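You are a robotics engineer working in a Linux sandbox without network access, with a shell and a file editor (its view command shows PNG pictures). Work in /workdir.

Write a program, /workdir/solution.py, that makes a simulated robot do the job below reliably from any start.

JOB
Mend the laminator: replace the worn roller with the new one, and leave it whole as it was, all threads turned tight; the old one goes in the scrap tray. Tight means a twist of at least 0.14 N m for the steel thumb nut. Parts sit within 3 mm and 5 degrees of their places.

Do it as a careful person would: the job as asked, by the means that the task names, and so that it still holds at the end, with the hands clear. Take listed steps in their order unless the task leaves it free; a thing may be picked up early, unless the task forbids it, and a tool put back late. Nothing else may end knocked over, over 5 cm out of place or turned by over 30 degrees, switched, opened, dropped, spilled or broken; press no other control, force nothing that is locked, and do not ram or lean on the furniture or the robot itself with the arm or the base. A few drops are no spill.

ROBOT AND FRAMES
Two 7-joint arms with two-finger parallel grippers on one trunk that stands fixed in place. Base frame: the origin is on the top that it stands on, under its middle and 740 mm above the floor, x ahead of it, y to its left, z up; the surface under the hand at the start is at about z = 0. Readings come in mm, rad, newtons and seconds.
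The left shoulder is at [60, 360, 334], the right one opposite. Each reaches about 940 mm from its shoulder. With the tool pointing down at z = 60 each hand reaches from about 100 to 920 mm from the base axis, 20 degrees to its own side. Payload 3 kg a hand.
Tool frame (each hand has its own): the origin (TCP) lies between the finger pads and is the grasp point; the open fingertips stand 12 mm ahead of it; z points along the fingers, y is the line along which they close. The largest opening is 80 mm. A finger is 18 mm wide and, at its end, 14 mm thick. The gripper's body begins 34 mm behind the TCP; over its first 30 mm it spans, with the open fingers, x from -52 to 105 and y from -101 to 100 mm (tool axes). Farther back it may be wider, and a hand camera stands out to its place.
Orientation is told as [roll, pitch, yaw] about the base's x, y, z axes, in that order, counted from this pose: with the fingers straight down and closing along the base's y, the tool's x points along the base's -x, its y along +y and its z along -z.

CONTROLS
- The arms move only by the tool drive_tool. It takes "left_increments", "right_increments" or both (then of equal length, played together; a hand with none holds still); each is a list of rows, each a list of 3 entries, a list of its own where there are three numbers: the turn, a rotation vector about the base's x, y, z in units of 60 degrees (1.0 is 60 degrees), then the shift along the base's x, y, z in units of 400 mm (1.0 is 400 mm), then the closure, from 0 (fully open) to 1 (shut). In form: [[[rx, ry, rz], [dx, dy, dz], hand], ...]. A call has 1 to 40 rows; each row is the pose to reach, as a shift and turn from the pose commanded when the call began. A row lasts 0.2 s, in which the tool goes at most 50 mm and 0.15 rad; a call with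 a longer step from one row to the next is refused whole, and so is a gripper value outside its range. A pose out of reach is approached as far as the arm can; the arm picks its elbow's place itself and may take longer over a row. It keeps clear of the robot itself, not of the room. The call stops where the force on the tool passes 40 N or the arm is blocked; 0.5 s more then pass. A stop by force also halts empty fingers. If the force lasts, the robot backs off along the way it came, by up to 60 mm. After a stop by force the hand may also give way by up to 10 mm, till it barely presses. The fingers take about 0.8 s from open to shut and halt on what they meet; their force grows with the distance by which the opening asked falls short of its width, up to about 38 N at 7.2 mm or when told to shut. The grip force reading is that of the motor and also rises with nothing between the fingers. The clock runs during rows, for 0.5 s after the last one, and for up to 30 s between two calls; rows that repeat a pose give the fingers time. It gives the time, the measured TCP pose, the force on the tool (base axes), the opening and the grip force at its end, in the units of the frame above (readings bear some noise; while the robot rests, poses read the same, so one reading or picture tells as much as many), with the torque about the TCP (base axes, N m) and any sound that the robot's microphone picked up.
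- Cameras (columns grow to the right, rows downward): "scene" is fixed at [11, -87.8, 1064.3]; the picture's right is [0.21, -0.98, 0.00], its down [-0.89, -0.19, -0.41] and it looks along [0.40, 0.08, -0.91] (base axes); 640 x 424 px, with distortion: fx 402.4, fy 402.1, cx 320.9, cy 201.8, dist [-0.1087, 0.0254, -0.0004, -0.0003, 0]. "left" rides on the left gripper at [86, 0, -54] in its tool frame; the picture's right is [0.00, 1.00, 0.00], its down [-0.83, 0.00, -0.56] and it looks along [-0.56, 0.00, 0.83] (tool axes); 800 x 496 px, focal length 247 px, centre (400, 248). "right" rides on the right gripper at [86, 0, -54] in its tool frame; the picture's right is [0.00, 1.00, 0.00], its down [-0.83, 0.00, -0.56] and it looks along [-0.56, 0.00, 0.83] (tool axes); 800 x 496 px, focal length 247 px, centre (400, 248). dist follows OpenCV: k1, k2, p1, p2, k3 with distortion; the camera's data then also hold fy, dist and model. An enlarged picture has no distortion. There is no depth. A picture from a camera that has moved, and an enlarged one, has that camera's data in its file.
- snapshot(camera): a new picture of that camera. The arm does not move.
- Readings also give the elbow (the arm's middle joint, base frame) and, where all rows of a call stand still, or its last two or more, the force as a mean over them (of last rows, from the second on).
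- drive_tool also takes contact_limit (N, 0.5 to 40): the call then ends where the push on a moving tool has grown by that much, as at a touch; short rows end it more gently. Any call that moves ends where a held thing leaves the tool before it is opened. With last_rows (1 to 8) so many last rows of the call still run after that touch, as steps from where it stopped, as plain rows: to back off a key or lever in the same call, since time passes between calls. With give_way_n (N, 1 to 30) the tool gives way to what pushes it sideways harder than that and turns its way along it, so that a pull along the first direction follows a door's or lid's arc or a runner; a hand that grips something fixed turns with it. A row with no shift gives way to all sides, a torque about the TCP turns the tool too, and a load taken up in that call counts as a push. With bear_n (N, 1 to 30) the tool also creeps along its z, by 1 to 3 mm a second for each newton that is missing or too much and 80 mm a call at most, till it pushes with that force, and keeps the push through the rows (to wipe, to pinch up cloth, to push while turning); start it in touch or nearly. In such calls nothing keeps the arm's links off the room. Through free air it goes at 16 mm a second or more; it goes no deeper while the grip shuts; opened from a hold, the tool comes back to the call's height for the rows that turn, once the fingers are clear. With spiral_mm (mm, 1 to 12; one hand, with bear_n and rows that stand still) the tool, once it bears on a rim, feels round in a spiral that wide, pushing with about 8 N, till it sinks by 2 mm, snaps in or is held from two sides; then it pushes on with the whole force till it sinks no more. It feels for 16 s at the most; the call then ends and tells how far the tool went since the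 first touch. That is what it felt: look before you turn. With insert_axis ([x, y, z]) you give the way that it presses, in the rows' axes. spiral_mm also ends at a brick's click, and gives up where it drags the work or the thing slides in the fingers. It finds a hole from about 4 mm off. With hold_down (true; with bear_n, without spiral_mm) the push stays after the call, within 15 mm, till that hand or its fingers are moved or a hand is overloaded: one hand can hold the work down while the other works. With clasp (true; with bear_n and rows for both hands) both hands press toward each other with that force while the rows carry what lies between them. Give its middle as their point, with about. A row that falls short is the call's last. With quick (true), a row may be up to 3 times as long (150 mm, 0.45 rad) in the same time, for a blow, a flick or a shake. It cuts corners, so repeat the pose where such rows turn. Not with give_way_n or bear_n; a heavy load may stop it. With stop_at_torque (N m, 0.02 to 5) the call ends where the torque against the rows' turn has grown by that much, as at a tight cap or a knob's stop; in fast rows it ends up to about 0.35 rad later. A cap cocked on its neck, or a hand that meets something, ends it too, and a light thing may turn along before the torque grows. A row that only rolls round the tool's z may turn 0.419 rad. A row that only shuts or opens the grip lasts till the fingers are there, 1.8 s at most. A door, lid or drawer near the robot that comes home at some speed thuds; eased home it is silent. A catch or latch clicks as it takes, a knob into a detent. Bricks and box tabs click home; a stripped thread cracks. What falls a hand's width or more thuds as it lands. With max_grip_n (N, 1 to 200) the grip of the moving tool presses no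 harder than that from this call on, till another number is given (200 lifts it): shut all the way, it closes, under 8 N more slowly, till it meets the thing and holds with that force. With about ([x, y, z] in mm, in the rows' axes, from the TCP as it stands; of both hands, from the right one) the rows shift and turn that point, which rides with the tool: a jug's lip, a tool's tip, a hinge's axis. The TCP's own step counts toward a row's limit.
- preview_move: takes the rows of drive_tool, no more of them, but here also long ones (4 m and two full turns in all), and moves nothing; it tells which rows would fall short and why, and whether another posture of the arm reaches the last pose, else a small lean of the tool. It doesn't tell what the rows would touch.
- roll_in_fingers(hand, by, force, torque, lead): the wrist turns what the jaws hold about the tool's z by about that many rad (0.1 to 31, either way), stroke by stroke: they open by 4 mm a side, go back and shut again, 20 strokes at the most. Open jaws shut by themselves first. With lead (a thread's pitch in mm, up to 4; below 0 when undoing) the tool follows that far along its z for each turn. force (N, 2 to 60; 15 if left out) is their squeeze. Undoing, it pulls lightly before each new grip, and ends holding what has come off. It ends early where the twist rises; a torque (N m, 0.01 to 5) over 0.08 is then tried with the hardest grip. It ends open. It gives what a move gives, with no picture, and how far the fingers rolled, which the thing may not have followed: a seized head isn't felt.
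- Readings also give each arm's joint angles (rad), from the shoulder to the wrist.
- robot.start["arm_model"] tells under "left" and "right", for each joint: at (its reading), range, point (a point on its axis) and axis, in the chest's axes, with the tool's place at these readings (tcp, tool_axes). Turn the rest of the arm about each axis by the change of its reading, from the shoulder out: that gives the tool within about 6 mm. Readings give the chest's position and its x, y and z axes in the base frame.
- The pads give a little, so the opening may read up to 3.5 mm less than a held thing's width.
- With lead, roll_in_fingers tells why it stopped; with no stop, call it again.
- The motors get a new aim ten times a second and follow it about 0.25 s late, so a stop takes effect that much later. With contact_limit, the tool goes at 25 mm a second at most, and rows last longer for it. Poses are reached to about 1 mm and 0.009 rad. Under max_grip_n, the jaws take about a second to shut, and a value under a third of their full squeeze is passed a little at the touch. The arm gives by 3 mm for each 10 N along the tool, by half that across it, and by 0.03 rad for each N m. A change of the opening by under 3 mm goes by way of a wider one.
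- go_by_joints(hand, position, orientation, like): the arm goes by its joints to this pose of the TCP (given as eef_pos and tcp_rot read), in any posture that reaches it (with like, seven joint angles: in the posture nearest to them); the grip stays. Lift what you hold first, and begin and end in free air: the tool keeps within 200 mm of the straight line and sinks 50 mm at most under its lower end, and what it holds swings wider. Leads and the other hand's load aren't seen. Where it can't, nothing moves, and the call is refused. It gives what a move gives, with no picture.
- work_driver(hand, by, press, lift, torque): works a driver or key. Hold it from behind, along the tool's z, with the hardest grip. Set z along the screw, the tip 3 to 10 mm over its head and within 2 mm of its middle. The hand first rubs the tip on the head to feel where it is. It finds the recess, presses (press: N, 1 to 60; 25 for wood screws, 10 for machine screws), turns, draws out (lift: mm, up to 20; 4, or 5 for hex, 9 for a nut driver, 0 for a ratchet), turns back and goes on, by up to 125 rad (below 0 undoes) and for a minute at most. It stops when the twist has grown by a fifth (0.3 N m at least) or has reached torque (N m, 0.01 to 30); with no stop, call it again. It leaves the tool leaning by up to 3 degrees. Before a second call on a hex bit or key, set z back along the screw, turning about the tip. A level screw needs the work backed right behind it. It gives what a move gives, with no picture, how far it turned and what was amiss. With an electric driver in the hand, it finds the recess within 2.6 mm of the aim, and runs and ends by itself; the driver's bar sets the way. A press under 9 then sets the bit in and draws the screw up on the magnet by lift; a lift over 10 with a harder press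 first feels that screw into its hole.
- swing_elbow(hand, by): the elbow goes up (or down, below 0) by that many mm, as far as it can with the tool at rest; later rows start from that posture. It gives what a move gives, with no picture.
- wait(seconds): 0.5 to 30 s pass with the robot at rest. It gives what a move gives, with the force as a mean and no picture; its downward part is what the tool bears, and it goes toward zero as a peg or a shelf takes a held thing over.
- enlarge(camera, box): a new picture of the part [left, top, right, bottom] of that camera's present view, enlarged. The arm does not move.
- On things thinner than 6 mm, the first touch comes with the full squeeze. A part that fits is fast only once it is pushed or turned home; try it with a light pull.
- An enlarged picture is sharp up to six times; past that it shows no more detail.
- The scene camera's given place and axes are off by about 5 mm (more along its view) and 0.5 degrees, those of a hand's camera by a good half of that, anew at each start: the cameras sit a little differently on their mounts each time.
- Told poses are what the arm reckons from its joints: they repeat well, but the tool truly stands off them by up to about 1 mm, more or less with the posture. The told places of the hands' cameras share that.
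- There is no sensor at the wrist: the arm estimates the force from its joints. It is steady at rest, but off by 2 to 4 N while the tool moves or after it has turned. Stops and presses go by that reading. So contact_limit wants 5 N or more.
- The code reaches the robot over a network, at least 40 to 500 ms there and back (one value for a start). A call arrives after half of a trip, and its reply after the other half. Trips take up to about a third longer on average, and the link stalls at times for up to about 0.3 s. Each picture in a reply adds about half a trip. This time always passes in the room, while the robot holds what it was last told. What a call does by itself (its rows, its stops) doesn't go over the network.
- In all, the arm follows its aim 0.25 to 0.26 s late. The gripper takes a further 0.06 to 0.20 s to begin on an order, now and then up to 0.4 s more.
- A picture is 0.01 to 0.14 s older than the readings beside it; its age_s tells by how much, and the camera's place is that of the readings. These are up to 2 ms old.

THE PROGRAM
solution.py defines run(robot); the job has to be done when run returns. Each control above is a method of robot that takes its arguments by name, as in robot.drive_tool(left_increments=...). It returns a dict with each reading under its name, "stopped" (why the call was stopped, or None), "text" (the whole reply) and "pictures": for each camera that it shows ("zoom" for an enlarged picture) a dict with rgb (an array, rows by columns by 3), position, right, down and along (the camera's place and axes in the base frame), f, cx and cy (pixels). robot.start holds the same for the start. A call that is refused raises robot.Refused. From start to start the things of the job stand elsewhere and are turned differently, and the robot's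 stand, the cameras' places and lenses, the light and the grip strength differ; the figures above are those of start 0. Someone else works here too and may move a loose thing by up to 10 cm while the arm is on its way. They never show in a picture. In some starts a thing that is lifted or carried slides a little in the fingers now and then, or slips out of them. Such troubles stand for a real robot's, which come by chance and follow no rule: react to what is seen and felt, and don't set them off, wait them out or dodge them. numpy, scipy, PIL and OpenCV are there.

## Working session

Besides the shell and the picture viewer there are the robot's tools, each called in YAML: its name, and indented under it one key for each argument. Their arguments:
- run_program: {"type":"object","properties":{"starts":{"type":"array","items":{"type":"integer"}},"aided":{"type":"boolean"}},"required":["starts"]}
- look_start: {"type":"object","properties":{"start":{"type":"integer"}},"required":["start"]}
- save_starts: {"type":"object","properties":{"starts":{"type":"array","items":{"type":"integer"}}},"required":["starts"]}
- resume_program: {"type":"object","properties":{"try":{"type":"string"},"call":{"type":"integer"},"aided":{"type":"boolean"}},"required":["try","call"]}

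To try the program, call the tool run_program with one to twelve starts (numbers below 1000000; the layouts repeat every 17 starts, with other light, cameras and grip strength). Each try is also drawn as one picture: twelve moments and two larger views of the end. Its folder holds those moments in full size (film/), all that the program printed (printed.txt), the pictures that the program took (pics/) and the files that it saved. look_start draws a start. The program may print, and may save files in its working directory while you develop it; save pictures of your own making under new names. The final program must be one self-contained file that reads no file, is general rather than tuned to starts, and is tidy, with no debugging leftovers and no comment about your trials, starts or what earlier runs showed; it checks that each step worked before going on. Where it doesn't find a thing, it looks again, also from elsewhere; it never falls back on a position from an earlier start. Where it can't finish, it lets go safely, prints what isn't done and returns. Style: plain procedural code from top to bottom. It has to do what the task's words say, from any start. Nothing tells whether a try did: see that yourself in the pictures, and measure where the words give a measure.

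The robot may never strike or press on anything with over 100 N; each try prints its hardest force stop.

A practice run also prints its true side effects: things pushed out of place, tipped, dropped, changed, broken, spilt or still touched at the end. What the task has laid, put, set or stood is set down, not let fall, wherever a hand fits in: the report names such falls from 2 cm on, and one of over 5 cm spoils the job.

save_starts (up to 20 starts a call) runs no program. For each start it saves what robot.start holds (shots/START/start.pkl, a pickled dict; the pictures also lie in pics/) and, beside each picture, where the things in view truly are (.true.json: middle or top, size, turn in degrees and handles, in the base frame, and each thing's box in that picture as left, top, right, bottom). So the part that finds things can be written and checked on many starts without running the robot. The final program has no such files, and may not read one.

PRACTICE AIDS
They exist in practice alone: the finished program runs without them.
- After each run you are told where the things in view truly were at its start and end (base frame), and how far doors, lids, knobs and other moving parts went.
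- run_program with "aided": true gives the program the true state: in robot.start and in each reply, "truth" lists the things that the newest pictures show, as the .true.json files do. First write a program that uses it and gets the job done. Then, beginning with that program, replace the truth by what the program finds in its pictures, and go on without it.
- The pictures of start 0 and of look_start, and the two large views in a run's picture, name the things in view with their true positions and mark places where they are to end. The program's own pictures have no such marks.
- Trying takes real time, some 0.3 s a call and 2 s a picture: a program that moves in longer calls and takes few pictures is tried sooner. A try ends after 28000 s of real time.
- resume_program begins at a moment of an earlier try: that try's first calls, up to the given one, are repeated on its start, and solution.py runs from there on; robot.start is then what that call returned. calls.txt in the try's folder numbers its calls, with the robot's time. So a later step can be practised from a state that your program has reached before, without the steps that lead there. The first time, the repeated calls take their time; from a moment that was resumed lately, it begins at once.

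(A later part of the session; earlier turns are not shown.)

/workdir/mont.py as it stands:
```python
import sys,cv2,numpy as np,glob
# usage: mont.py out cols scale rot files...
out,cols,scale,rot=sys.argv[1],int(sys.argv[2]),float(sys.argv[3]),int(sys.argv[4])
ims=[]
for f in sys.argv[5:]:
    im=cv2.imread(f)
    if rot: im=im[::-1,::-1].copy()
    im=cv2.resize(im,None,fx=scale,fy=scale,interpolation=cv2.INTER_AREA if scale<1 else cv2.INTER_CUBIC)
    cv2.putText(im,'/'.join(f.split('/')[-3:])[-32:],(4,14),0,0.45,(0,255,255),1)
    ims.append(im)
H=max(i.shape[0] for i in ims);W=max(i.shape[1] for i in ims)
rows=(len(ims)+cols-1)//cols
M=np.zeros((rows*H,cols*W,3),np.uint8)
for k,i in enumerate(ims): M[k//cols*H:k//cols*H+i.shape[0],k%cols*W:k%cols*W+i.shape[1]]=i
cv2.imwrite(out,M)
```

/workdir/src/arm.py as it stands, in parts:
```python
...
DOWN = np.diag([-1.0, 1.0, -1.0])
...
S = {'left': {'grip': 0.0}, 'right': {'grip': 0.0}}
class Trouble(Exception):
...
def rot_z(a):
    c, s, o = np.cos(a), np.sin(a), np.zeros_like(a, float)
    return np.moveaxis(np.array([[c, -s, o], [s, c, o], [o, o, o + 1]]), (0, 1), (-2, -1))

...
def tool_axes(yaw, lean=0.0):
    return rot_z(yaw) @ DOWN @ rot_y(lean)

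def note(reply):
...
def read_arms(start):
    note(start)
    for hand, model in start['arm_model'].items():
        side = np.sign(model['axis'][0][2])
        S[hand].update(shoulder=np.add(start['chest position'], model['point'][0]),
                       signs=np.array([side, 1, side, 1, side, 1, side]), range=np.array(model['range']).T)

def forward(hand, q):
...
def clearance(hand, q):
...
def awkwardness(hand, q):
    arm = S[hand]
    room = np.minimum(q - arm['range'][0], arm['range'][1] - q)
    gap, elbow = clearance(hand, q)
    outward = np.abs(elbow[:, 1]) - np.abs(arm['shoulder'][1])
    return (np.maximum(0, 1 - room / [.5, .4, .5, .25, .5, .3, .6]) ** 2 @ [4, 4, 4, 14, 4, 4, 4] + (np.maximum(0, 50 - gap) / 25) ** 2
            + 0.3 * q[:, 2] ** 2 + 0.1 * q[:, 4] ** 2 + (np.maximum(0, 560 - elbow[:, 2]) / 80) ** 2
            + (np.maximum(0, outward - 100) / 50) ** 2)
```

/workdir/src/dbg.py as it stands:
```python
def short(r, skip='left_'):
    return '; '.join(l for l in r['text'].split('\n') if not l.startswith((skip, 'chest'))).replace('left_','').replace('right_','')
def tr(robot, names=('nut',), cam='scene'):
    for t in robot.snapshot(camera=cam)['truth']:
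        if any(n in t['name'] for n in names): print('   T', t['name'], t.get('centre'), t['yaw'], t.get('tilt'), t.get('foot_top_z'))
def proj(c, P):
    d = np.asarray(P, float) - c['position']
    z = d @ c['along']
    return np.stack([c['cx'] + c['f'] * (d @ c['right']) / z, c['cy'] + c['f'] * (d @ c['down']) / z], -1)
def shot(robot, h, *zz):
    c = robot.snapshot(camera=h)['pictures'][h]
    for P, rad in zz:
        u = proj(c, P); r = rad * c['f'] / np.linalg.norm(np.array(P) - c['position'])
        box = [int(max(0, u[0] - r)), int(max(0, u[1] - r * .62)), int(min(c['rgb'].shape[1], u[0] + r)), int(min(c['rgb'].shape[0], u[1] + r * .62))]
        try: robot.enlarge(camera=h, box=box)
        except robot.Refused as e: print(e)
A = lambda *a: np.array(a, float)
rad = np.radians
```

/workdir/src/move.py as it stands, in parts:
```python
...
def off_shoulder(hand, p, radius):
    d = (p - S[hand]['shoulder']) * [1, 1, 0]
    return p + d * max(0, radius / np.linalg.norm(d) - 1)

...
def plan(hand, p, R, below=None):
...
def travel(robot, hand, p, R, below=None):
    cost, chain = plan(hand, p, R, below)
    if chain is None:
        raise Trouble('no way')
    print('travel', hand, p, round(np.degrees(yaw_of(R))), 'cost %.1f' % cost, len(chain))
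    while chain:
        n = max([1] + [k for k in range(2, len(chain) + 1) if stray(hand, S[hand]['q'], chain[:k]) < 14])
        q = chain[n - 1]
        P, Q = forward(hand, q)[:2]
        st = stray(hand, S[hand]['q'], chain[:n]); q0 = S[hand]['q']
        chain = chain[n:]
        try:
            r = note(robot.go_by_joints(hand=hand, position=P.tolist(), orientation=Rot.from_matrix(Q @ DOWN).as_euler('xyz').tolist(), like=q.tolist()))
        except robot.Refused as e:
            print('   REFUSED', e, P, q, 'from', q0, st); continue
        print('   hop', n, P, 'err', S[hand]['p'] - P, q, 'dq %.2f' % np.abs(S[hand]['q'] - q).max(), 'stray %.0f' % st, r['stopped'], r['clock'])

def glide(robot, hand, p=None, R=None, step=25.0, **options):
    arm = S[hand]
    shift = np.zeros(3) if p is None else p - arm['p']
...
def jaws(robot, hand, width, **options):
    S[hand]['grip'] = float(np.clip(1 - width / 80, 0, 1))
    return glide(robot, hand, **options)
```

View /workdir/v/a.png

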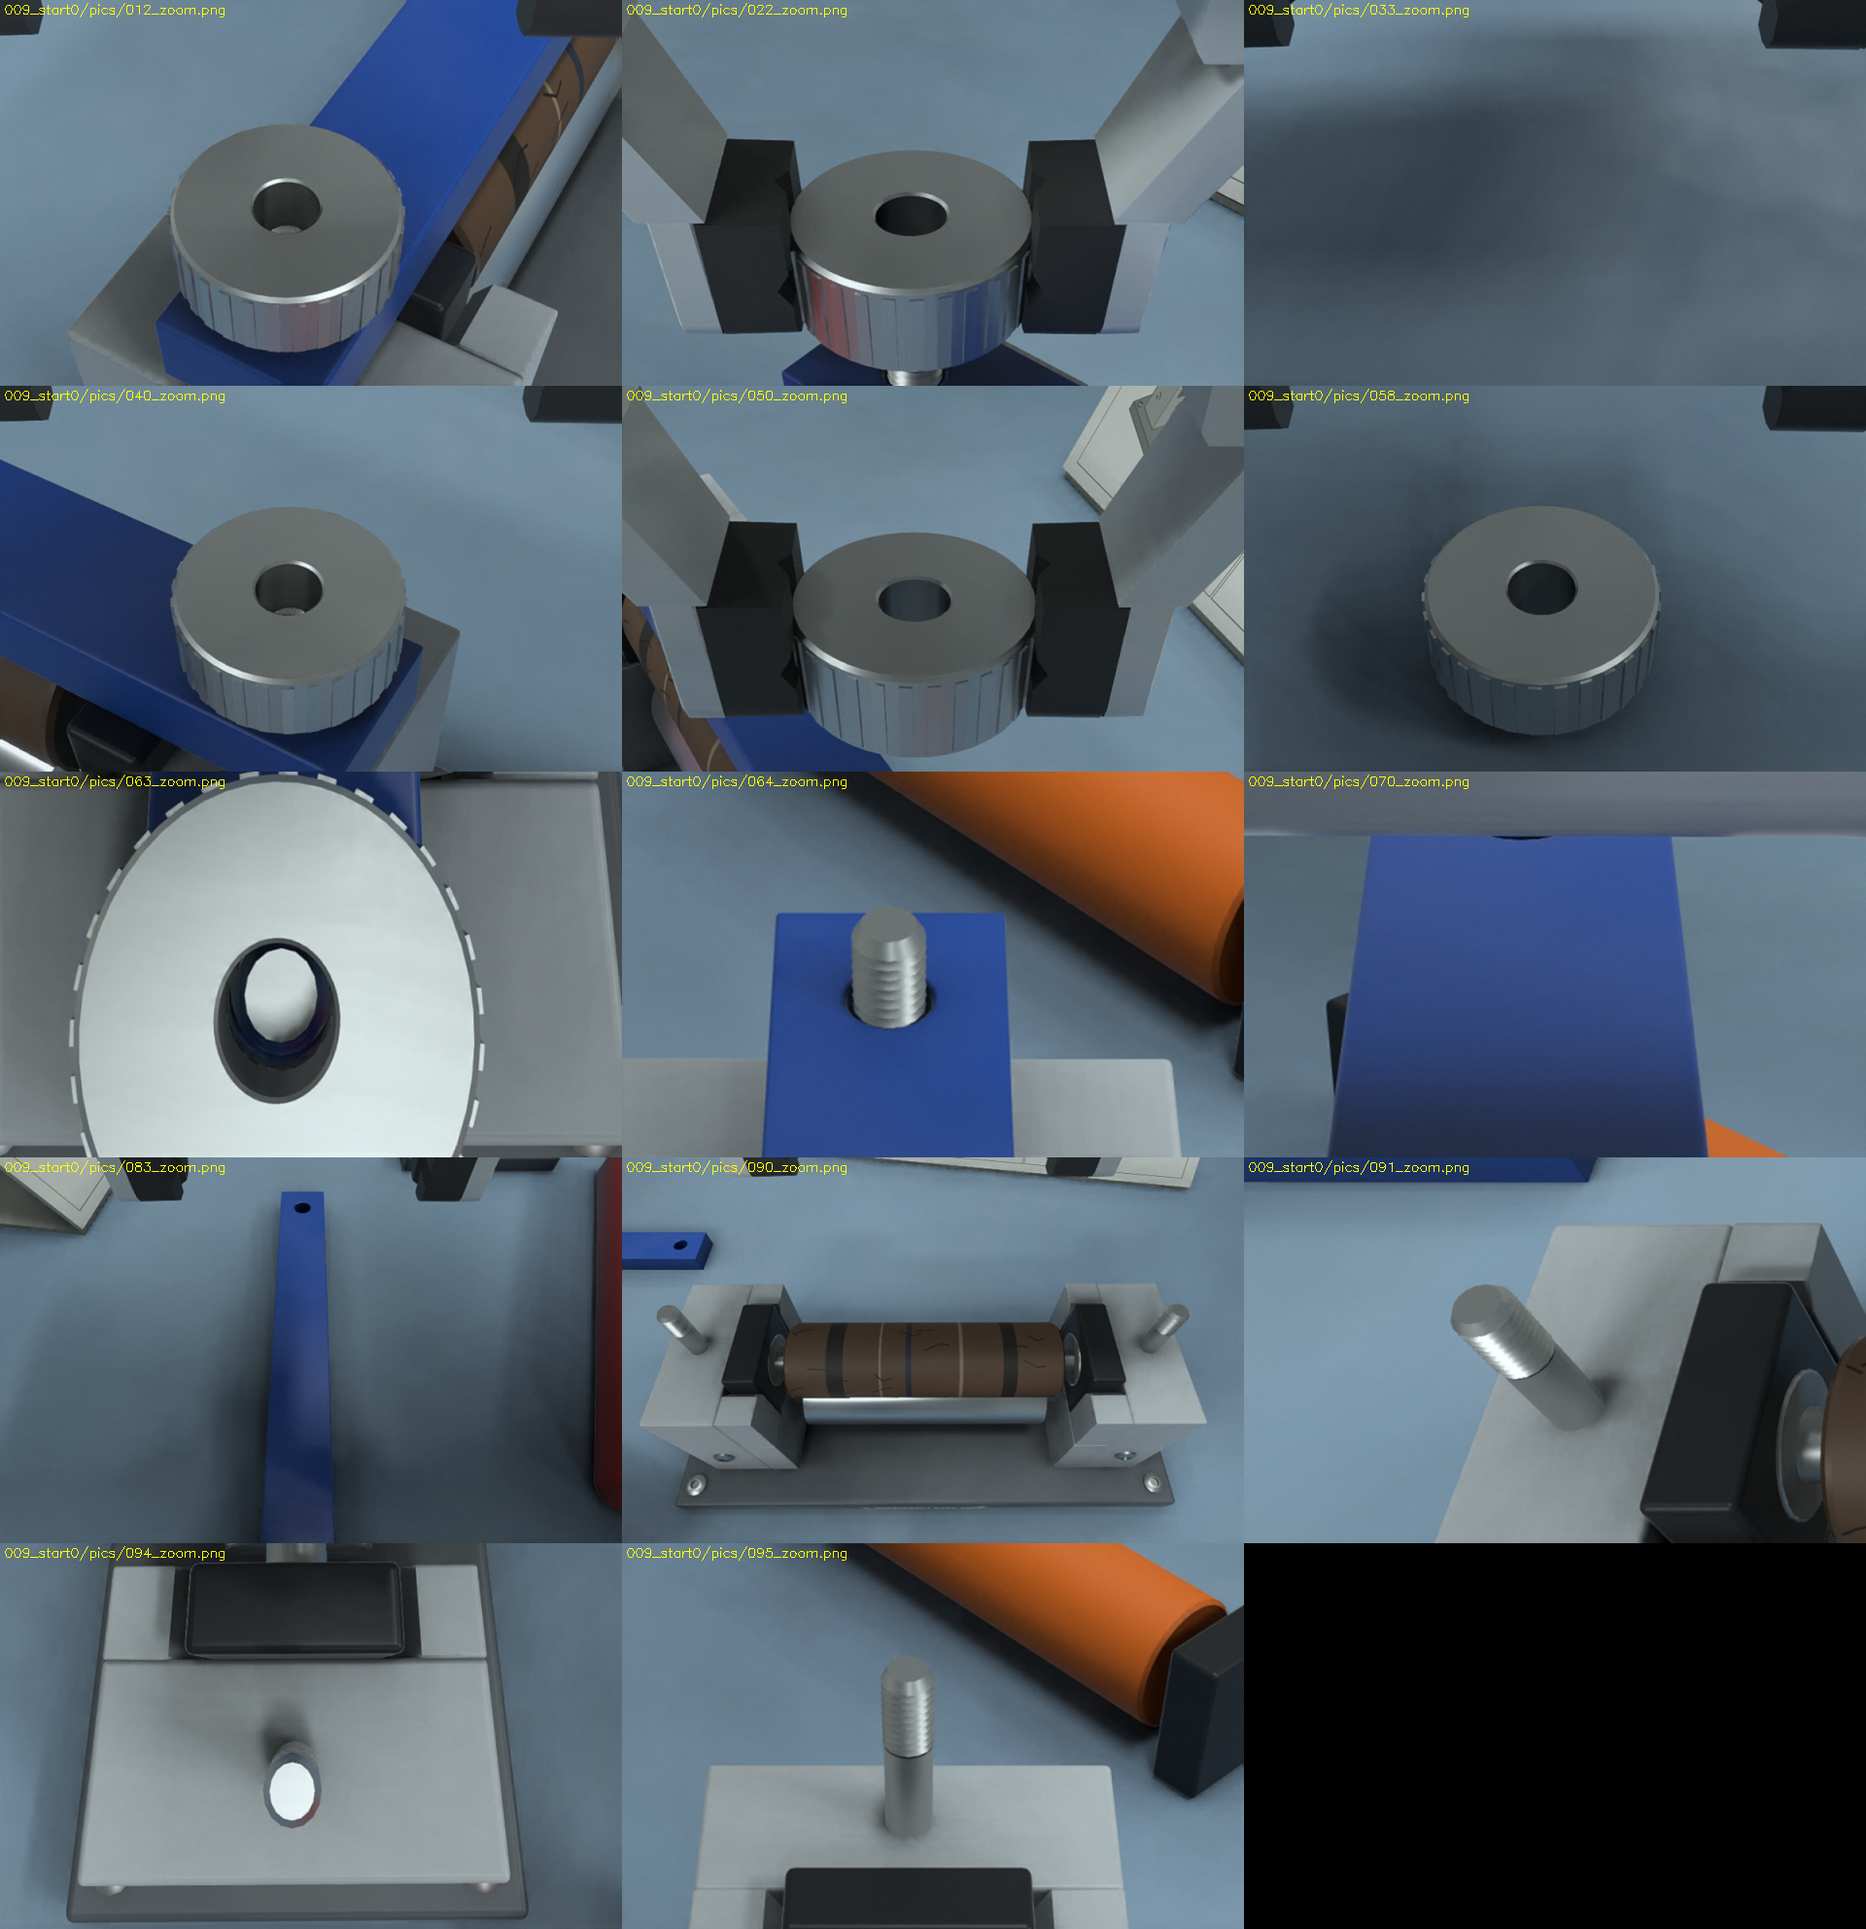

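```bash
cd /workdir; python3 -c "
import pickle
d=pickle.load(open('shots/0/start.pkl','rb'))
print('M =', repr(d['arm_model']))" > m0.py
cat >> src/dbg.py <<'EOF'
def resume(robot):
    r = robot.wait(seconds=0.5); r['arm_model'] = M
    read_arms(r)
def best(robot, h, p, yaws, lean, hz):
    hov = A(p[0], p[1], hz)
    o = [(plan(h, hov, tool_axes(rad(y), lean), p)[0], y) for y in yaws]
    R = tool_axes(rad(min(o)[1]), lean)
    travel(robot, h, hov, R, p)
    return R
EOF
cat m0.py src/arm.py src/move.py src/dbg.py > solution.py; cat >> solution.py <<'EOF'
def run(robot):
    resume(robot)
    S['frame'] = (A(319,-80,0), rot_z(rad(90)))
    travel(robot, 'left', A(400, 420, 600), tool_axes(0))
    h = 'right'; p = A(319,-80,78)
    R = best(robot, h, p, (90,), 0.14, 170)
    jaws(robot, h, 56)
    shot(robot, h, ([319,-155,94], 45), ([319,-5,94], 45))
    glide(robot, h, p + [0,0,20], R, step=15)
    glide(robot, h, p, R, step=5, contact_limit=8)
    shot(robot, h)
    jaws(robot, h, 0, max_grip_n=200)
    glide(robot, h, p + [0,0,40], R, step=4)
    glide(robot, h, p + [0,0,90], R, step=15)
    shot(robot, h)
    tr(robot, ['roller'], h)
    print(short(robot.wait(seconds=1)))
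    p = A(226,176,26)
    R = best(robot, h, p, (-113, 67), 0.14, 140)
    glide(robot, h, p + [0,0,8], R)
    glide(robot, h, p - [0,0,4], R, step=0.6, contact_limit=6)
    jaws(robot, h, 56)
    glide(robot, h, p + [0,0,120], R)
    shot(robot, h, (p, 150))
    tr(robot, ['roller'], h)
    travel(robot, h, A(319, -80, 200), tool_axes(0))
    shot(robot, h, ([319,-80,80], 140), ([319,0,80], 55))
    travel(robot, h, A(319, -80, 170), tool_axes(rad(90)))
    shot(robot, h, ([319,0,80], 55), ([319,-160,80], 55))
    p = A(291,-353,22)
    R = best(robot, h, p, (-47, 133), 0.14, 110)
    shot(robot, h, (p, 120))
    glide(robot, h, p, R, step=15)
    jaws(robot, h, 0)
    glide(robot, h, p + [0,0,85], R, step=15)
    shot(robot, h)
    tr(robot, ['roller'], h)
    p = A(319,-80,78)
    R = best(robot, h, p, (90,), 0.14, 170)
    glide(robot, h, p + [0,0,48], R, step=15)
    shot(robot, h)
    tr(robot, ['roller'], h)
EOF
```

```text
(no output)
```

resume_program:
  try: "009_start0"
  call: 84
  aided: true

```text
start 0: the program ran to its end; ended at 551 s after 72 calls; force stops 6, the hardest at 55 N; side effects: np roller is still touched; picture: runs/010_start0/film.png
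truly, at the start (base frame, mm): roller middle [291.0, -353.0, 19.0], turned -47.0 degrees; pressure bar middle [319.0, -80.0, 101.0], turned -90.0 degrees; steel thumb nut middle [319.0, 18.0, 117.0], turned -90.0 degrees; steel thumb nut middle [319.0, -178.0, 117.0], turned -90.0 degrees; worn roller middle [319.0, -80.0, 75.0], turned -90.0 degrees; scrap top [226.0, 176.0, 4.0], turned -113.0 degrees; leaflet middle [637.0, -111.0, 133.0], turned -98.0 degrees
truly, at the end (base frame, mm): roller middle [321.0, -190.0, 135.0], turned -60.0 degrees; pressure bar middle [441.0, 199.0, 7.0], turned -90.0 degrees; steel thumb nut middle [442.0, 298.0, 23.0], turned 99.0 degrees; steel thumb nut middle [189.0, -131.0, 9.0], turned 135.0 degrees; worn roller middle [225.0, 176.0, 23.0], turned -113.0 degrees; scrap top [226.0, 176.0, 4.0], turned -113.0 degrees; leaflet middle [637.0, -111.0, 133.0], turned -98.0 degrees; scrap tray middle [226.0, 176.0, 18.0], turned -113.0 degrees
.91  2.84  0.7   0.89  1.32] from [ 0.22 -0.13  0.02  2.8   2.71 -0.23  0.9 ] 96.36293172257591
   REFUSED it found no way there; nothing moved [ 365.66 -265.7   175.5 ] [-0.48 -0.45  0.81  2.83  0.59  0.88  1.16] from [ 0.22 -0.13  0.02  2.8   2.71 -0.23  0.9 ] 97.89940028651252
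   REFUSED it found no way there; nothing moved [ 359.41 -247.44  175.5 ] [-0.34 -0.39  0.7   2.82  0.5   0.88  1.  ] from [ 0.22 -0.13  0.02  2.8   2.71 -0.23  0.9 ] 104.04427930471789
   REFUSED it found no way there; nothing moved [ 352.58 -229.72  175.5 ] [-0.18 -0.35  0.59  2.8   0.4   0.89  0.84] from [ 0.22 -0.13  0.02  2.8   2.71 -0.23  0.9 ] 109.22606951992024
   REFUSED it found no way there; nothing moved [ 348.38 -211.01  175.5 ] [-0.03 -0.3   0.49  2.78  0.31  0.89  0.68] from [ 0.22 -0.13  0.02  2.8   2.71 -0.23  0.9 ] 113.09433487564905
   REFUSED it found no way there; nothing moved [ 344.18 -192.29  175.5 ] [ 0.14 -0.25  0.38  2.75  0.22  0.9   0.52] from [ 0.22 -0.13  0.02  2.8   2.71 -0.23  0.9 ] 116.6270384212204
   REFUSED it found no way there; nothing moved [ 339.99 -173.58  175.5 ] [ 0.35 -0.21  0.23  2.72  0.13  0.91  0.36] from [ 0.22 -0.13  0.02  2.8   2.71 -0.23  0.9 ] 119.90152677033495
   REFUSED it found no way there; nothing moved [ 335.79 -154.86  165.  ] [ 0.52 -0.23  0.12  2.8   0.09  0.71  0.16] from [ 0.22 -0.13  0.02  2.8   2.71 -0.23  0.9 ] 111.86238820196681
   REFUSED it found no way there; nothing moved [ 331.59 -136.14  165.  ] [ 0.7  -0.21 -0.01  2.77 -0.    0.71 -0.  ] from [ 0.22 -0.13  0.02  2.8   2.71 -0.23  0.9 ] 115.88391899312215
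   REFUSED it found no way there; nothing moved [ 327.39 -117.43  165.  ] [ 0.91 -0.18 -0.17  2.75 -0.1   0.71 -0.16] from [ 0.22 -0.13  0.02  2.8   2.71 -0.23  0.9 ] 119.83272418792417
   REFUSED it found no way there; nothing moved [323.2  -98.71 165.68] [ 0.98 -0.16 -0.19  2.72 -0.15  0.71 -0.37] from [ 0.22 -0.13  0.02  2.8   2.71 -0.23  0.9 ] 122.993475842838
   REFUSED it found no way there; nothing moved [319. -80. 170.] [ 1.08 -0.15 -0.24  2.7  -0.2   0.7  -0.57] from [ 0.22 -0.13  0.02  2.8   2.71 -0.23  0.9 ] 126.51029869654796
glide right [319. -80. 126.] -> [ 320.7 -190.2  138.2] rot [-2.49 -2.33 30.41] F [-6.9 -9.9 13.6] w 33.4 [ 1.05  0.18 -0.29  2.46  2.87 -0.55  2.05] None ['row 12 (row 12: joint 5, 7 at its end (1 is at the shoulder); short by 7.0 mm and 0.035 rad)'] 550.1
   T roller [321.0, -190.0, 135.0] -60.0 3 [111.0, 158.0]
   T worn roller [225.0, 176.0, 23.0] -113.0 0 [4.0, 42.0]
```

```bash
cd /workdir; R=$(ls -d runs/* | tail -1); echo $R; grep -v '   hop' $R/printed.txt | cut -c1-250; tail -1 $R/calls.txt; ls $R/pics | grep png | tr '\n' ' '
```

```text
runs/010_start0
travel left [400. 420. 600.] 0 cost 3.0 17
travel right [319. -80. 170.] 90 cost 2.2 15
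glide right None -> [319.  -79.9 169.8] rot  F [-2.45 -1.08  3.57] w 55.9 [ 1.08 -0.15 -0.24  2.7  -0.2   0.71 -0.57] None [] 494.7
glide right [319. -80.  98.] -> [319.4 -80.2  97.9] rot [-0.17  0.11 -0.  ] F [-1.8 -0.4  4.3] w 55.9 [ 1.07  0.07 -0.23  2.71 -0.17  0.47 -0.58] None [] 496.9
glide right [319. -80.  78.] -> [318.5 -79.6  78.2] rot [ 0.23 -0.23  0.04] F [ 0.7 -0.2 -2. ] w 55.9 [ 1.06  0.14 -0.22  2.71 -0.16  0.4  -0.57] None [] 498.3
glide right None -> [318.9 -79.9  78.5] rot  F [ 0.3   0.23 -1.25] w 33.4 [ 1.06  0.14 -0.22  2.71 -0.16  0.4  -0.58] None [] 499.6
glide right [319. -80. 118.] -> [318.3 -80.  117.3] rot [ 0.23 -0.23 -0.07] F [-1.2  0.1 -5.3] w 33.4 [ 1.06  0.   -0.22  2.72 -0.18  0.53 -0.56] None [] 502.3
glide right [319. -80. 168.] -> [319.5 -80.3 168.4] rot [-0.29  0.23 -0.08] F [-0.6 -0.1 -4.5] w 33.4 [ 1.05 -0.14 -0.21  2.7  -0.19  0.7  -0.57] None [] 503.7
   T roller [291.0, -353.0, 19.0] -47.0 0 [0.0, 38.0]
   T worn roller [320.0, -81.0, 165.0] -90.0 1 [145.0, 185.0]
clock: 505.6; eef_pos: [319.7, -80.2, 168.3]; tcp_rot: [0.002, 0.145, 1.57]; ft_force: [-0.5, 0.0, -4.8]; mean force: [-0.66, -0.08, -4.73]; wrist_torque: [0.14, -0.15, -0.01]; width: 33.4; finger_force: 38.1; joint angles: [1.047, -0.145, -0.206, 2.
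travel right [226. 176. 140.] 67 cost 2.5 10
glide right [226. 176.  34.] -> [225.6 175.8  34.3] rot [0.3  0.12 0.18] F [ 0.2  0.  -6.4] w 33.4 [ 1.44  0.61 -0.17  2.04  0.19  0.64 -0.04] None [] 510.6
glide right [226. 176.  22.] -> [225.6 175.7  26.5] rot [ 0.17  0.11 -0.33] F [-1.7  0.8  0. ] w 33.4 [ 1.44  0.62 -0.16  2.04  0.2   0.63 -0.03] stopped in row 16 (right hand): the force on the tool changed by as much as was asked; the commanded pos
glide right None -> [225.6 175.9  26.3] rot  F [-0.87  1.23  1.6 ] w 56.4 [ 1.44  0.63 -0.17  2.03  0.19  0.64 -0.03] None [] 515.6
glide right [226. 176. 146.] -> [226.2 175.6 146.8] rot [ 0.06 -0.15  0.22] F [1.1 0.1 2.2] w 56.4 [ 1.45  0.37 -0.19  2.07  0.11  0.85  0.02] None [] 517.3
   T roller [291.0, -353.0, 19.0] -47.0 0 [0.0, 38.0]
   T worn roller [225.0, 176.0, 23.0] -113.0 0 [4.0, 42.0]
travel right [319. -80. 200.] 0 cost 1.4 10
travel right [319. -80. 170.] 90 cost 0.8 6
travel right [ 291. -353.  110.] 133 cost 41.6 19
glide right [ 291. -353.   22.] -> [ 291.2 -352.9   22.4] rot [-0.04 -0.04 -0.02] F [ 2.4  2.2 -7. ] w 56.4 [ 0.84  0.37 -0.41  2.77  2.54  0.02  1.87] None [] 539.0
glide right None -> [ 290.9 -352.9   22.5] rot  F [ 3.04  3.01 -6.21] w 33.4 [ 0.84  0.37 -0.41  2.78  2.54  0.02  1.87] None [] 540.7
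glide right [ 291. -353.  107.] -> [ 290.9 -353.5  107.4] rot [ 0.04  0.04 -0.02] F [  2.7   3.8 -14.2] w 33.4 [ 0.36  0.01 -0.06  2.8   2.7  -0.3   1.54] None [] 542.5
   T roller [291.0, -353.0, 104.0] -47.0 0 [85.0, 123.0]
   T worn roller [225.0, 176.0, 23.0] -113.0 0 [4.0, 42.0]
travel right [319. -80. 170.] 90 cost 27.0 19
   REFUSED it found no way there; nothing moved [ 379.38 -341.92  147.52] [-0.42 -0.32  0.81  2.98  1.78  0.16  1.16] from [ 0.22 -0.13  0.02  2.8   2.71 -0.23  0.9 ] 11.778801021755969
   REFUSED it found no way there; nothing moved [ 377.72 -322.81  155.29] [-0.54 -0.5   0.91  3.01  1.23  0.45  1.44] from [ 0.22 -0.13  0.02  2.8   2.71 -0.23  0.9 ] 43.74473837032756
   REFUSED it found no way there; nothing moved [ 374.87 -303.59  163.41] [-0.61 -0.55  0.93  2.94  0.94  0.7   1.4 ] from [ 0.22 -0.13  0.02  2.8   2.71 -0.23  0.9 ] 74.13871930532892
   REFUSED it found no way there; nothing moved [ 370.84 -284.49  175.5 ] [-0.62 -0.51  0.91  2.84  0.7   0.89  1.32] from [ 0.22 -0.13  0.02  2.8   2.71 -0.23  0.9 ] 96.36293172257591
   REFUSED it found no way there; nothing moved [ 365.66 -265.7   175.5 ] [-0.48 -0.45  0.81  2.83  0.59  0.88  1.16] from [ 0.22 -0.13  0.02  2.8   2.71 -0.23  0.9 ] 97.89940028651252
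   REFUSED it found no way there; nothing moved [ 359.41 -247.44  175.5 ] [-0.34 -0.39  0.7   2.82  0.5   0.88  1.  ] from [ 0.22 -0.13  0.02  2.8   2.71 -0.23  0.9 ] 104.04427930471789
   REFUSED it found no way there; nothing moved [ 352.58 -229.72  175.5 ] [-0.18 -0.35  0.59  2.8   0.4   0.89  0.84] from [ 0.22 -0.13  0.02  2.8   2.71 -0.23  0.9 ] 109.22606951992024
   REFUSED it found no way there; nothing moved [ 348.38 -211.01  175.5 ] [-0.03 -0.3   0.49  2.78  0.31  0.89  0.68] from [ 0.22 -0.13  0.02  2.8   2.71 -0.23  0.9 ] 113.09433487564905
   REFUSED it found no way there; nothing moved [ 344.18 -192.29  175.5 ] [ 0.14 -0.25  0.38  2.75  0.22  0.9   0.52] from [ 0.22 -0.13  0.02  2.8   2.71 -0.23  0.9 ] 116.6270384212204
   REFUSED it found no way there; nothing moved [ 339.99 -173.58  175.5 ] [ 0.35 -0.21  0.23  2.72  0.13  0.91  0.36] from [ 0.22 -0.13  0.02  2.8   2.71 -0.23  0.9 ] 119.90152677033495
   REFUSED it found no way there; nothing moved [ 335.79 -154.86  165.  ] [ 0.52 -0.23  0.12  2.8   0.09  0.71  0.16] from [ 0.22 -0.13  0.02  2.8   2.71 -0.23  0.9 ] 111.86238820196681
   REFUSED it found no way there; nothing moved [ 331.59 -136.14  165.  ] [ 0.7  -0.21 -0.01  2.77 -0.    0.71 -0.  ] from [ 0.22 -0.13  0.02  2.8   2.71 -0.23  0.9 ] 115.88391899312215
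   REFUSED it found no way there; nothing moved [ 327.39 -117.43  165.  ] [ 0.91 -0.18 -0.17  2.75 -0.1   0.71 -0.16] from [ 0.22 -0.13  0.02  2.8   2.71 -0.23  0.9 ] 119.83272418792417
   REFUSED it found no way there; nothing moved [323.2  -98.71 165.68] [ 0.98 -0.16 -0.19  2.72 -0.15  0.71 -0.37] from [ 0.22 -0.13  0.02  2.8   2.71 -0.23  0.9 ] 122.993475842838
   REFUSED it found no way there; nothing moved [319. -80. 170.] [ 1.08 -0.15 -0.24  2.7  -0.2   0.7  -0.57] from [ 0.22 -0.13  0.02  2.8   2.71 -0.23  0.9 ] 126.51029869654796
glide right [319. -80. 126.] -> [ 320.7 -190.2  138.2] rot [-2.49 -2.33 30.41] F [-6.9 -9.9 13.6] w 33.4 [ 1.05  0.18 -0.29  2.46  2.87 -0.55  2.05] None ['row 12 (row 12: joint 5, 7 at its end (1 is at the shoulder); short by 7.0 mm and 0.035 rad)']
   T roller [321.0, -190.0, 135.0] -60.0 3 [111.0, 158.0]
   T worn roller [225.0, 176.0, 23.0] -113.0 0 [4.0, 42.0]
141 550.5 s snapshot
096_zoom.png 108_right.png 109_zoom.png 110_zoom.png 113_right.png 117_right.png 118_right.png 127_right.png 128_zoom.png 129_right.png 132_right.png 133_zoom.png 134_zoom.png 136_right.png 137_zoom.png 138_zoom.png 146_right.png 147_zoom.png 151_right.png 152_right.png 170_right.png 171_right.png 
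```

```bash
cd /workdir; cat m0.py src/arm.py src/move.py src/dbg.py > solution.py; cat >> solution.py <<'EOF'
def hop(robot, h, q):
    P, Q = forward(h, q)[:2]
    try:
        r = note(robot.go_by_joints(hand=h, position=P.tolist(), orientation=Rot.from_matrix(Q @ DOWN).as_euler('xyz').tolist(), like=q.tolist()))
    except robot.Refused as e:
        return 'R'
    if r['stopped']: return 'S'
    return 'ok' if np.abs(S[h]['q'] - q).max() < 0.2 else 'other'
def run(robot):
    read_arms(robot.start)
    h = 'right'
    for j2, j3 in ((-0.3, 0), (-0.3, 1.1), (-0.3, -1.1), (0.0, 0.0)):
        for j5 in ((0, 0.9, 1.5, 2.1, 2.7, 1.5, 0, -0.9, -1.5, -2.1, -2.7, -1.5)):
            q = A(-0.35 - j3, j2, j3, 2.72, j5, 0.15, -0.8 - 0.6 * j5)
            res = hop(robot, h, q)
            if res != 'ok':
                hop(robot, h, (q + S[h]['q']) / 2); res = hop(robot, h, q)
            out = [res]
            if res == 'ok':
                for j4 in (2.85, 2.9, 2.95, 3.0):
                    q[3] = j4
                    res = hop(robot, h, q); out.append(f'{j4}:{res}({S[h]["q"][3]:.2f},{clearance(h, q[None])[0][0]:.0f})')
                    if res != 'ok': break
                q[3] = 2.72; hop(robot, h, q)
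            print(j2, j3, j5, *out)
EOF
```

```text
(no output)
```

run_program:
  starts: [1]
  aided: true

```text
start 1: the program ran to its end; ended at 242 s after 177 calls; force stops 100, the hardest at 269 N; side effects: pressed on wallx+ with the arm or base; picture: runs/011_start1/film.png
truly, at the start (base frame, mm): roller middle [152.0, 13.0, 19.0], turned 87.0 degrees; pressure bar middle [319.0, 70.0, 101.0], turned -90.0 degrees; steel thumb nut middle [319.0, 168.0, 117.0], turned -90.0 degrees; steel thumb nut middle [319.0, -28.0, 117.0], turned -90.0 degrees; worn roller middle [319.0, 70.0, 75.0], turned -90.0 degrees; scrap top [233.0, 291.0, 4.0], turned -119.0 degrees; leaflet middle [608.0, 91.0, 133.0], turned -107.0 degrees; scrap tray middle [233.0, 291.0, 18.0], turned -119.0 degrees
truly, at the end (base frame, mm): roller middle [152.0, 13.0, 19.0], turned 87.0 degrees; pressure bar middle [319.0, 70.0, 101.0], turned -90.0 degrees; steel thumb nut middle [319.0, 168.0, 117.0], turned -90.0 degrees; steel thumb nut middle [319.0, -28.0, 117.0], turned -90.0 degrees; worn roller middle [319.0, 70.0, 75.0], turned -90.0 degrees; scrap top [233.0, 291.0, 4.0], turned -119.0 degrees; scrap tray middle [233.0, 291.0, 18.0], turned -119.0 degrees; leaflet middle [608.0, 91.0, 133.0], turned -107.0 degrees
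-0.3 0 0 ok 2.85:S(2.79,93)
-0.3 0 0.9 S
-0.3 0 1.5 S
-0.3 0 2.1 S
-0.3 0 2.7 S
-0.3 0 1.5 S
-0.3 0 0 S
-0.3 0 -0.9 ok 2.85:ok(2.85,93) 2.9:ok(2.90,84) 2.95:ok(2.95,74) 3.0:ok(3.00,65)
-0.3 0 -1.5 ok 2.85:ok(2.85,93) 2.9:ok(2.90,84) 2.95:ok(2.95,74) 3.0:ok(3.00,65)
-0.3 0 -2.1 ok 2.85:ok(2.85,93) 2.9:ok(2.90,84) 2.95:ok(2.95,74) 3.0:ok(3.00,63)
-0.3 0 -2.7 ok 2.85:ok(2.85,66) 2.9:ok(2.90,50) 2.95:ok(2.96,34) 3.0:ok(3.00,18)
-0.3 0 -1.5 ok 2.85:ok(2.85,93) 2.9:ok(2.90,84) 2.95:ok(2.95,74) 3.0:ok(3.00,65)
-0.3 1.1 0 S
-0.3 1.1 0.9 S
-0.3 1.1 1.5 S
-0.3 1.1 2.1 S
-0.3 1.1 2.7 S
-0.3 1.1 1.5 S
-0.3 1.1 0 S
-0.3 1.1 -0.9 ok 2.85:ok(2.85,72) 2.9:R(2.85,63)
-0.3 1.1 -1.5 ok 2.85:ok(2.85,72) 2.9:R(2.85,63)
-0.3 1.1 -2.1 ok 2.85:ok(2.85,63) 2.9:ok(2.91,48) 2.95:ok(2.95,33) 3.0:R(2.95,19)
-0.3 1.1 -2.7 ok 2.85:ok(2.87,23) 2.9:R(2.87,8)
-0.3 1.1 -1.5 ok 2.85:ok(2.85,72) 2.9:R(2.85,63)
-0.3 -1.1 0 ok 2.85:ok(2.85,72) 2.9:ok(2.90,63) 2.95:ok(2.95,55) 3.0:ok(3.00,44)
-0.3 -1.1 0.9 S
-0.3 -1.1 1.5 S
-0.3 -1.1 2.1 S
-0.3 -1.1 2.7 ok 2.85:ok(2.87,23) 2.9:R(2.87,8)
-0.3 -1.1 1.5 S
-0.3 -1.1 0 S
-0.3 -1.1 -0.9 S
-0.3 -1.1 -1.5 S
-0.3 -1.1 -2.1 S
-0.3 -1.1 -2.7 S
-0.3 -1.1 -1.5 S
0.0 0.0 0 S
0.0 0.0 0.9 S
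0.0 0.0 1.5 S
0.0 0.0 2.1 S
0.0 0.0 2.7 ok 2.85:ok(2.85,63) 2.9:ok(2.90,46) 2.95:ok(2.95,26) 3.0:R(2.95,-2)
0.0 0.0 1.5 S
0.0 0.0 0 S
0.0 0.0 -0.9 S
0.0 0.0 -1.5 S
0.0 0.0 -2.1 S
0.0 0.0 -2.7 S
0.0 0.0 -1.5 S
```

```bash
cd /workdir; R=$(ls -d runs/* | tail -1); cat $R/printed.txt; P=runs/010_start0/pics; python3 mont.py v/a.png 3 0.8 1 $P/110_zoom.png $P/113_right.png $P/117_right.png $P/133_zoom.png $P/134_zoom.png $P/137_zoom.png $P/138_zoom.png $P/146_right.png $P/151_right.png
```

```text
-0.3 0 0 ok 2.85:S(2.79,93)
-0.3 0 0.9 S
-0.3 0 1.5 S
-0.3 0 2.1 S
-0.3 0 2.7 S
-0.3 0 1.5 S
-0.3 0 0 S
-0.3 0 -0.9 ok 2.85:ok(2.85,93) 2.9:ok(2.90,84) 2.95:ok(2.95,74) 3.0:ok(3.00,65)
-0.3 0 -1.5 ok 2.85:ok(2.85,93) 2.9:ok(2.90,84) 2.95:ok(2.95,74) 3.0:ok(3.00,65)
-0.3 0 -2.1 ok 2.85:ok(2.85,93) 2.9:ok(2.90,84) 2.95:ok(2.95,74) 3.0:ok(3.00,63)
-0.3 0 -2.7 ok 2.85:ok(2.85,66) 2.9:ok(2.90,50) 2.95:ok(2.96,34) 3.0:ok(3.00,18)
-0.3 0 -1.5 ok 2.85:ok(2.85,93) 2.9:ok(2.90,84) 2.95:ok(2.95,74) 3.0:ok(3.00,65)
-0.3 1.1 0 S
-0.3 1.1 0.9 S
-0.3 1.1 1.5 S
-0.3 1.1 2.1 S
-0.3 1.1 2.7 S
-0.3 1.1 1.5 S
-0.3 1.1 0 S
-0.3 1.1 -0.9 ok 2.85:ok(2.85,72) 2.9:R(2.85,63)
-0.3 1.1 -1.5 ok 2.85:ok(2.85,72) 2.9:R(2.85,63)
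-0.3 1.1 -2.1 ok 2.85:ok(2.85,63) 2.9:ok(2.91,48) 2.95:ok(2.95,33) 3.0:R(2.95,19)
-0.3 1.1 -2.7 ok 2.85:ok(2.87,23) 2.9:R(2.87,8)
-0.3 1.1 -1.5 ok 2.85:ok(2.85,72) 2.9:R(2.85,63)
-0.3 -1.1 0 ok 2.85:ok(2.85,72) 2.9:ok(2.90,63) 2.95:ok(2.95,55) 3.0:ok(3.00,44)
-0.3 -1.1 0.9 S
-0.3 -1.1 1.5 S
-0.3 -1.1 2.1 S
-0.3 -1.1 2.7 ok 2.85:ok(2.87,23) 2.9:R(2.87,8)
-0.3 -1.1 1.5 S
-0.3 -1.1 0 S
-0.3 -1.1 -0.9 S
-0.3 -1.1 -1.5 S
-0.3 -1.1 -2.1 S
-0.3 -1.1 -2.7 S
-0.3 -1.1 -1.5 S
0.0 0.0 0 S
0.0 0.0 0.9 S
0.0 0.0 1.5 S
0.0 0.0 2.1 S
0.0 0.0 2.7 ok 2.85:ok(2.85,63) 2.9:ok(2.90,46) 2.95:ok(2.95,26) 3.0:R(2.95,-2)
0.0 0.0 1.5 S
0.0 0.0 0 S
0.0 0.0 -0.9 S
0.0 0.0 -1.5 S
0.0 0.0 -2.1 S
0.0 0.0 -2.7 S
0.0 0.0 -1.5 S
```

View /workdir/v/a.png

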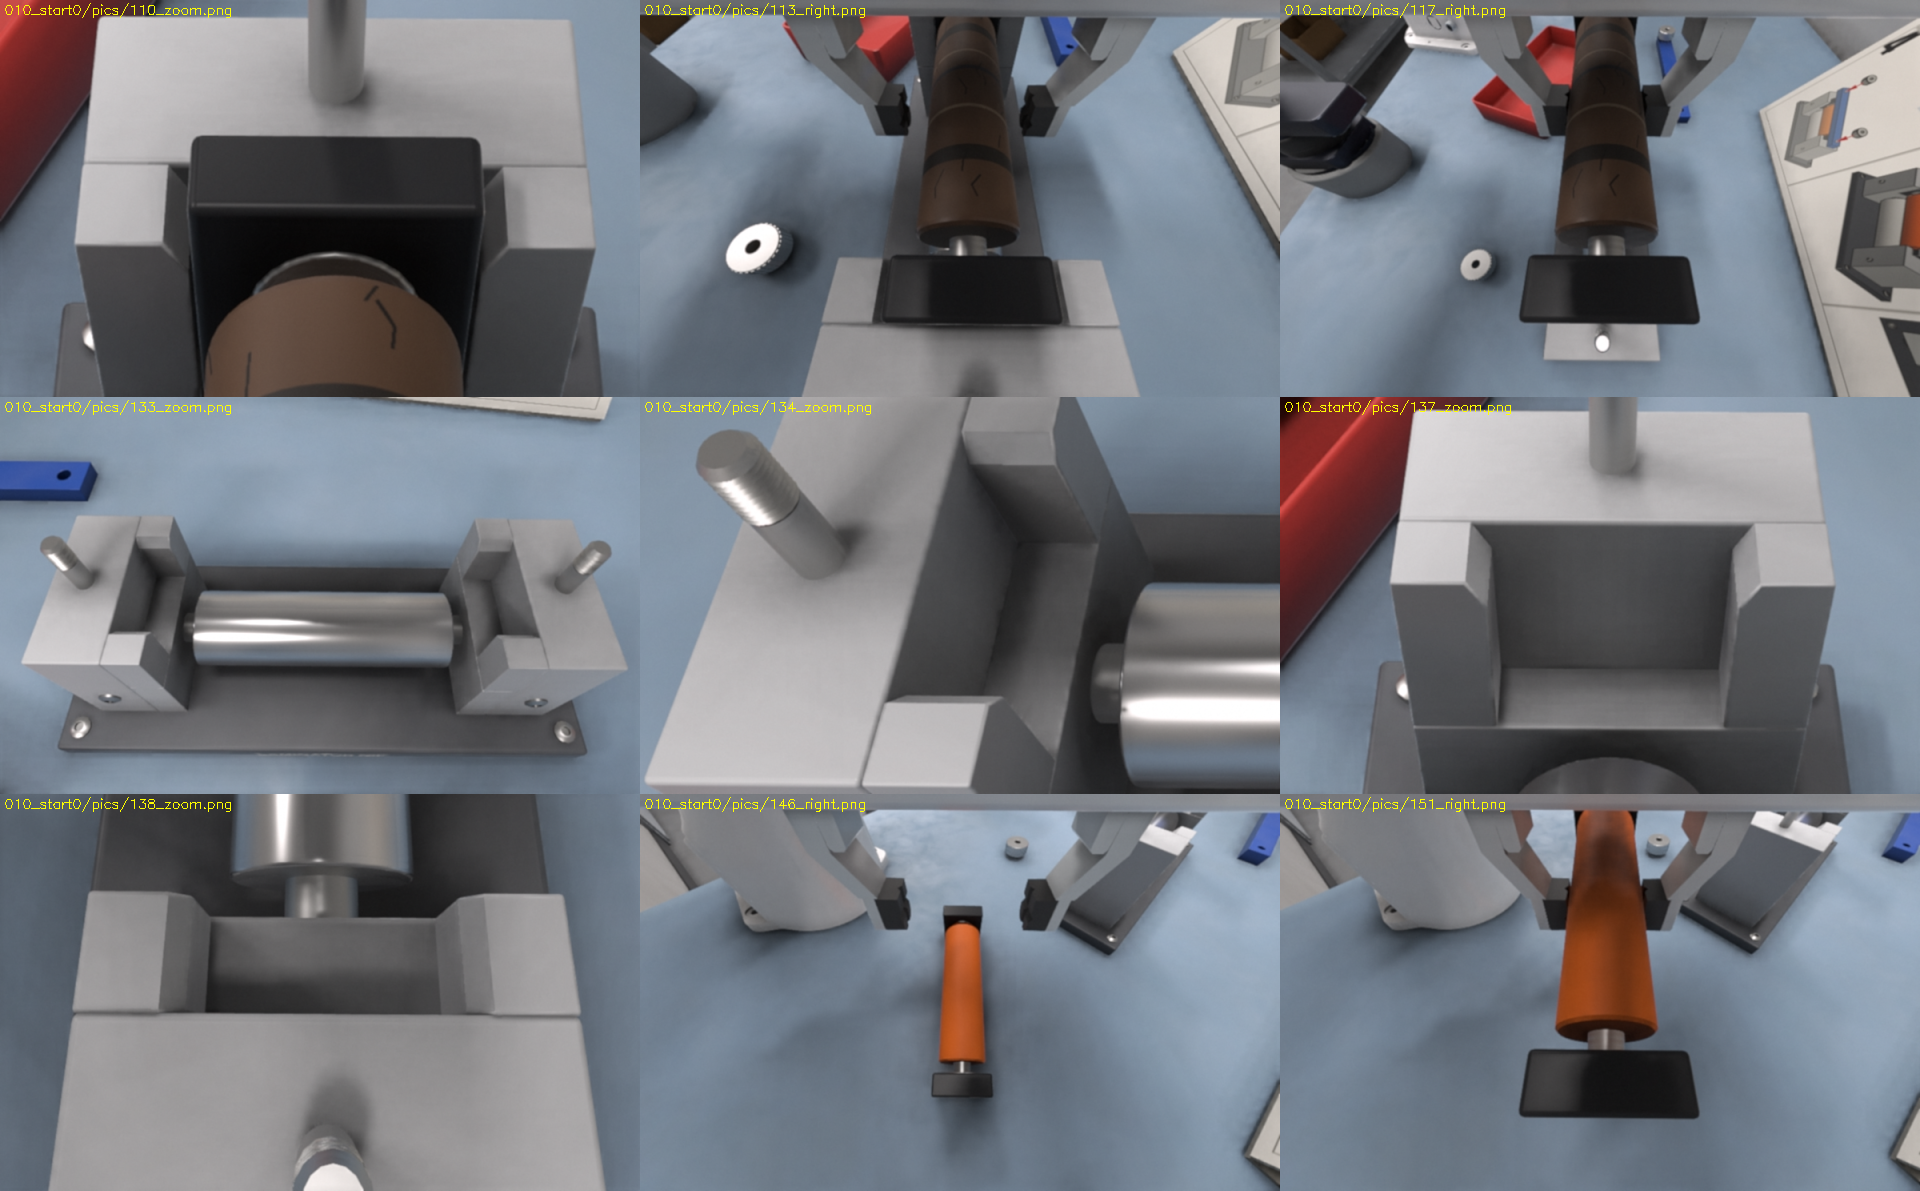

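```bash
cd /workdir; python3 - <<'EOF'
s=open('src/arm.py').read()
s=s.replace("np.maximum(0, 1 - room / [.5, .4, .5, .25, .5, .3, .6]) ** 2 @ [4, 4, 4, 14, 4, 4, 4]","np.maximum(0, 1 - room / [.5, .4, .5, .25, .5, .3, .6]) ** 2 @ [4, 4, 4, 40, 4, 4, 4]")
open('src/arm.py','w').write(s)
s=open('src/move.py').read()
s=s.replace("print('   REFUSED', e, P, q, 'from', q0, st); continue","print('   REFUSED', e, P, q, 'from', q0, st); raise")
s=s.replace("r['stopped'], r['clock'])\n\ndef glide","r['stopped'], r['clock'])\n        if r['stopped']: raise Trouble(r['stopped'])\n\ndef glide")
open('src/move.py','w').write(s)
EOF
cat src/arm.py src/move.py src/dbg.py > solution.py; cat >> solution.py <<'EOF'
def run(robot):
    read_arms(robot.start)
    bar = [t for t in robot.start['truth'] if t['name'] == 'pressure bar'][0]
    mid = A(*bar['centre']) * [1, 1, 0]
    order = sorted(('left', 'right'), key=lambda h: -abs(S[h]['p'][1]))
    park = {h: A(400, np.sign(S[h]['shoulder'][1]) * 330, 520) for h in order}
    for h in order:
        glide(robot, h, S[h]['p'] + [0, 0, 40], step=40)
        travel(robot, h, park[h], tool_axes(0, 0.55))
    for c in ('left', 'right', 'scene'): robot.snapshot(camera=c)
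    S['frame'] = (mid, rot_z(rad(90)))
    for h in ('left', 'right'):
        side = np.sign(S[h]['shoulder'][1])
        at = mid + [0, 0, 215]
        at = off_shoulder(h, at, 350)
        az = np.arctan2(*(at - S[h]['shoulder'])[1::-1])
        for k in (95, 0, -95, -180):
            travel(robot, h, at, tool_axes(az + side * rad(k)))
            shot(robot, h, (mid + [0, 98, 120], 35), (mid + [0, -98, 120], 35))
        travel(robot, h, park[h], tool_axes(0, 0.55))
EOF
```

```text
(no output)
```

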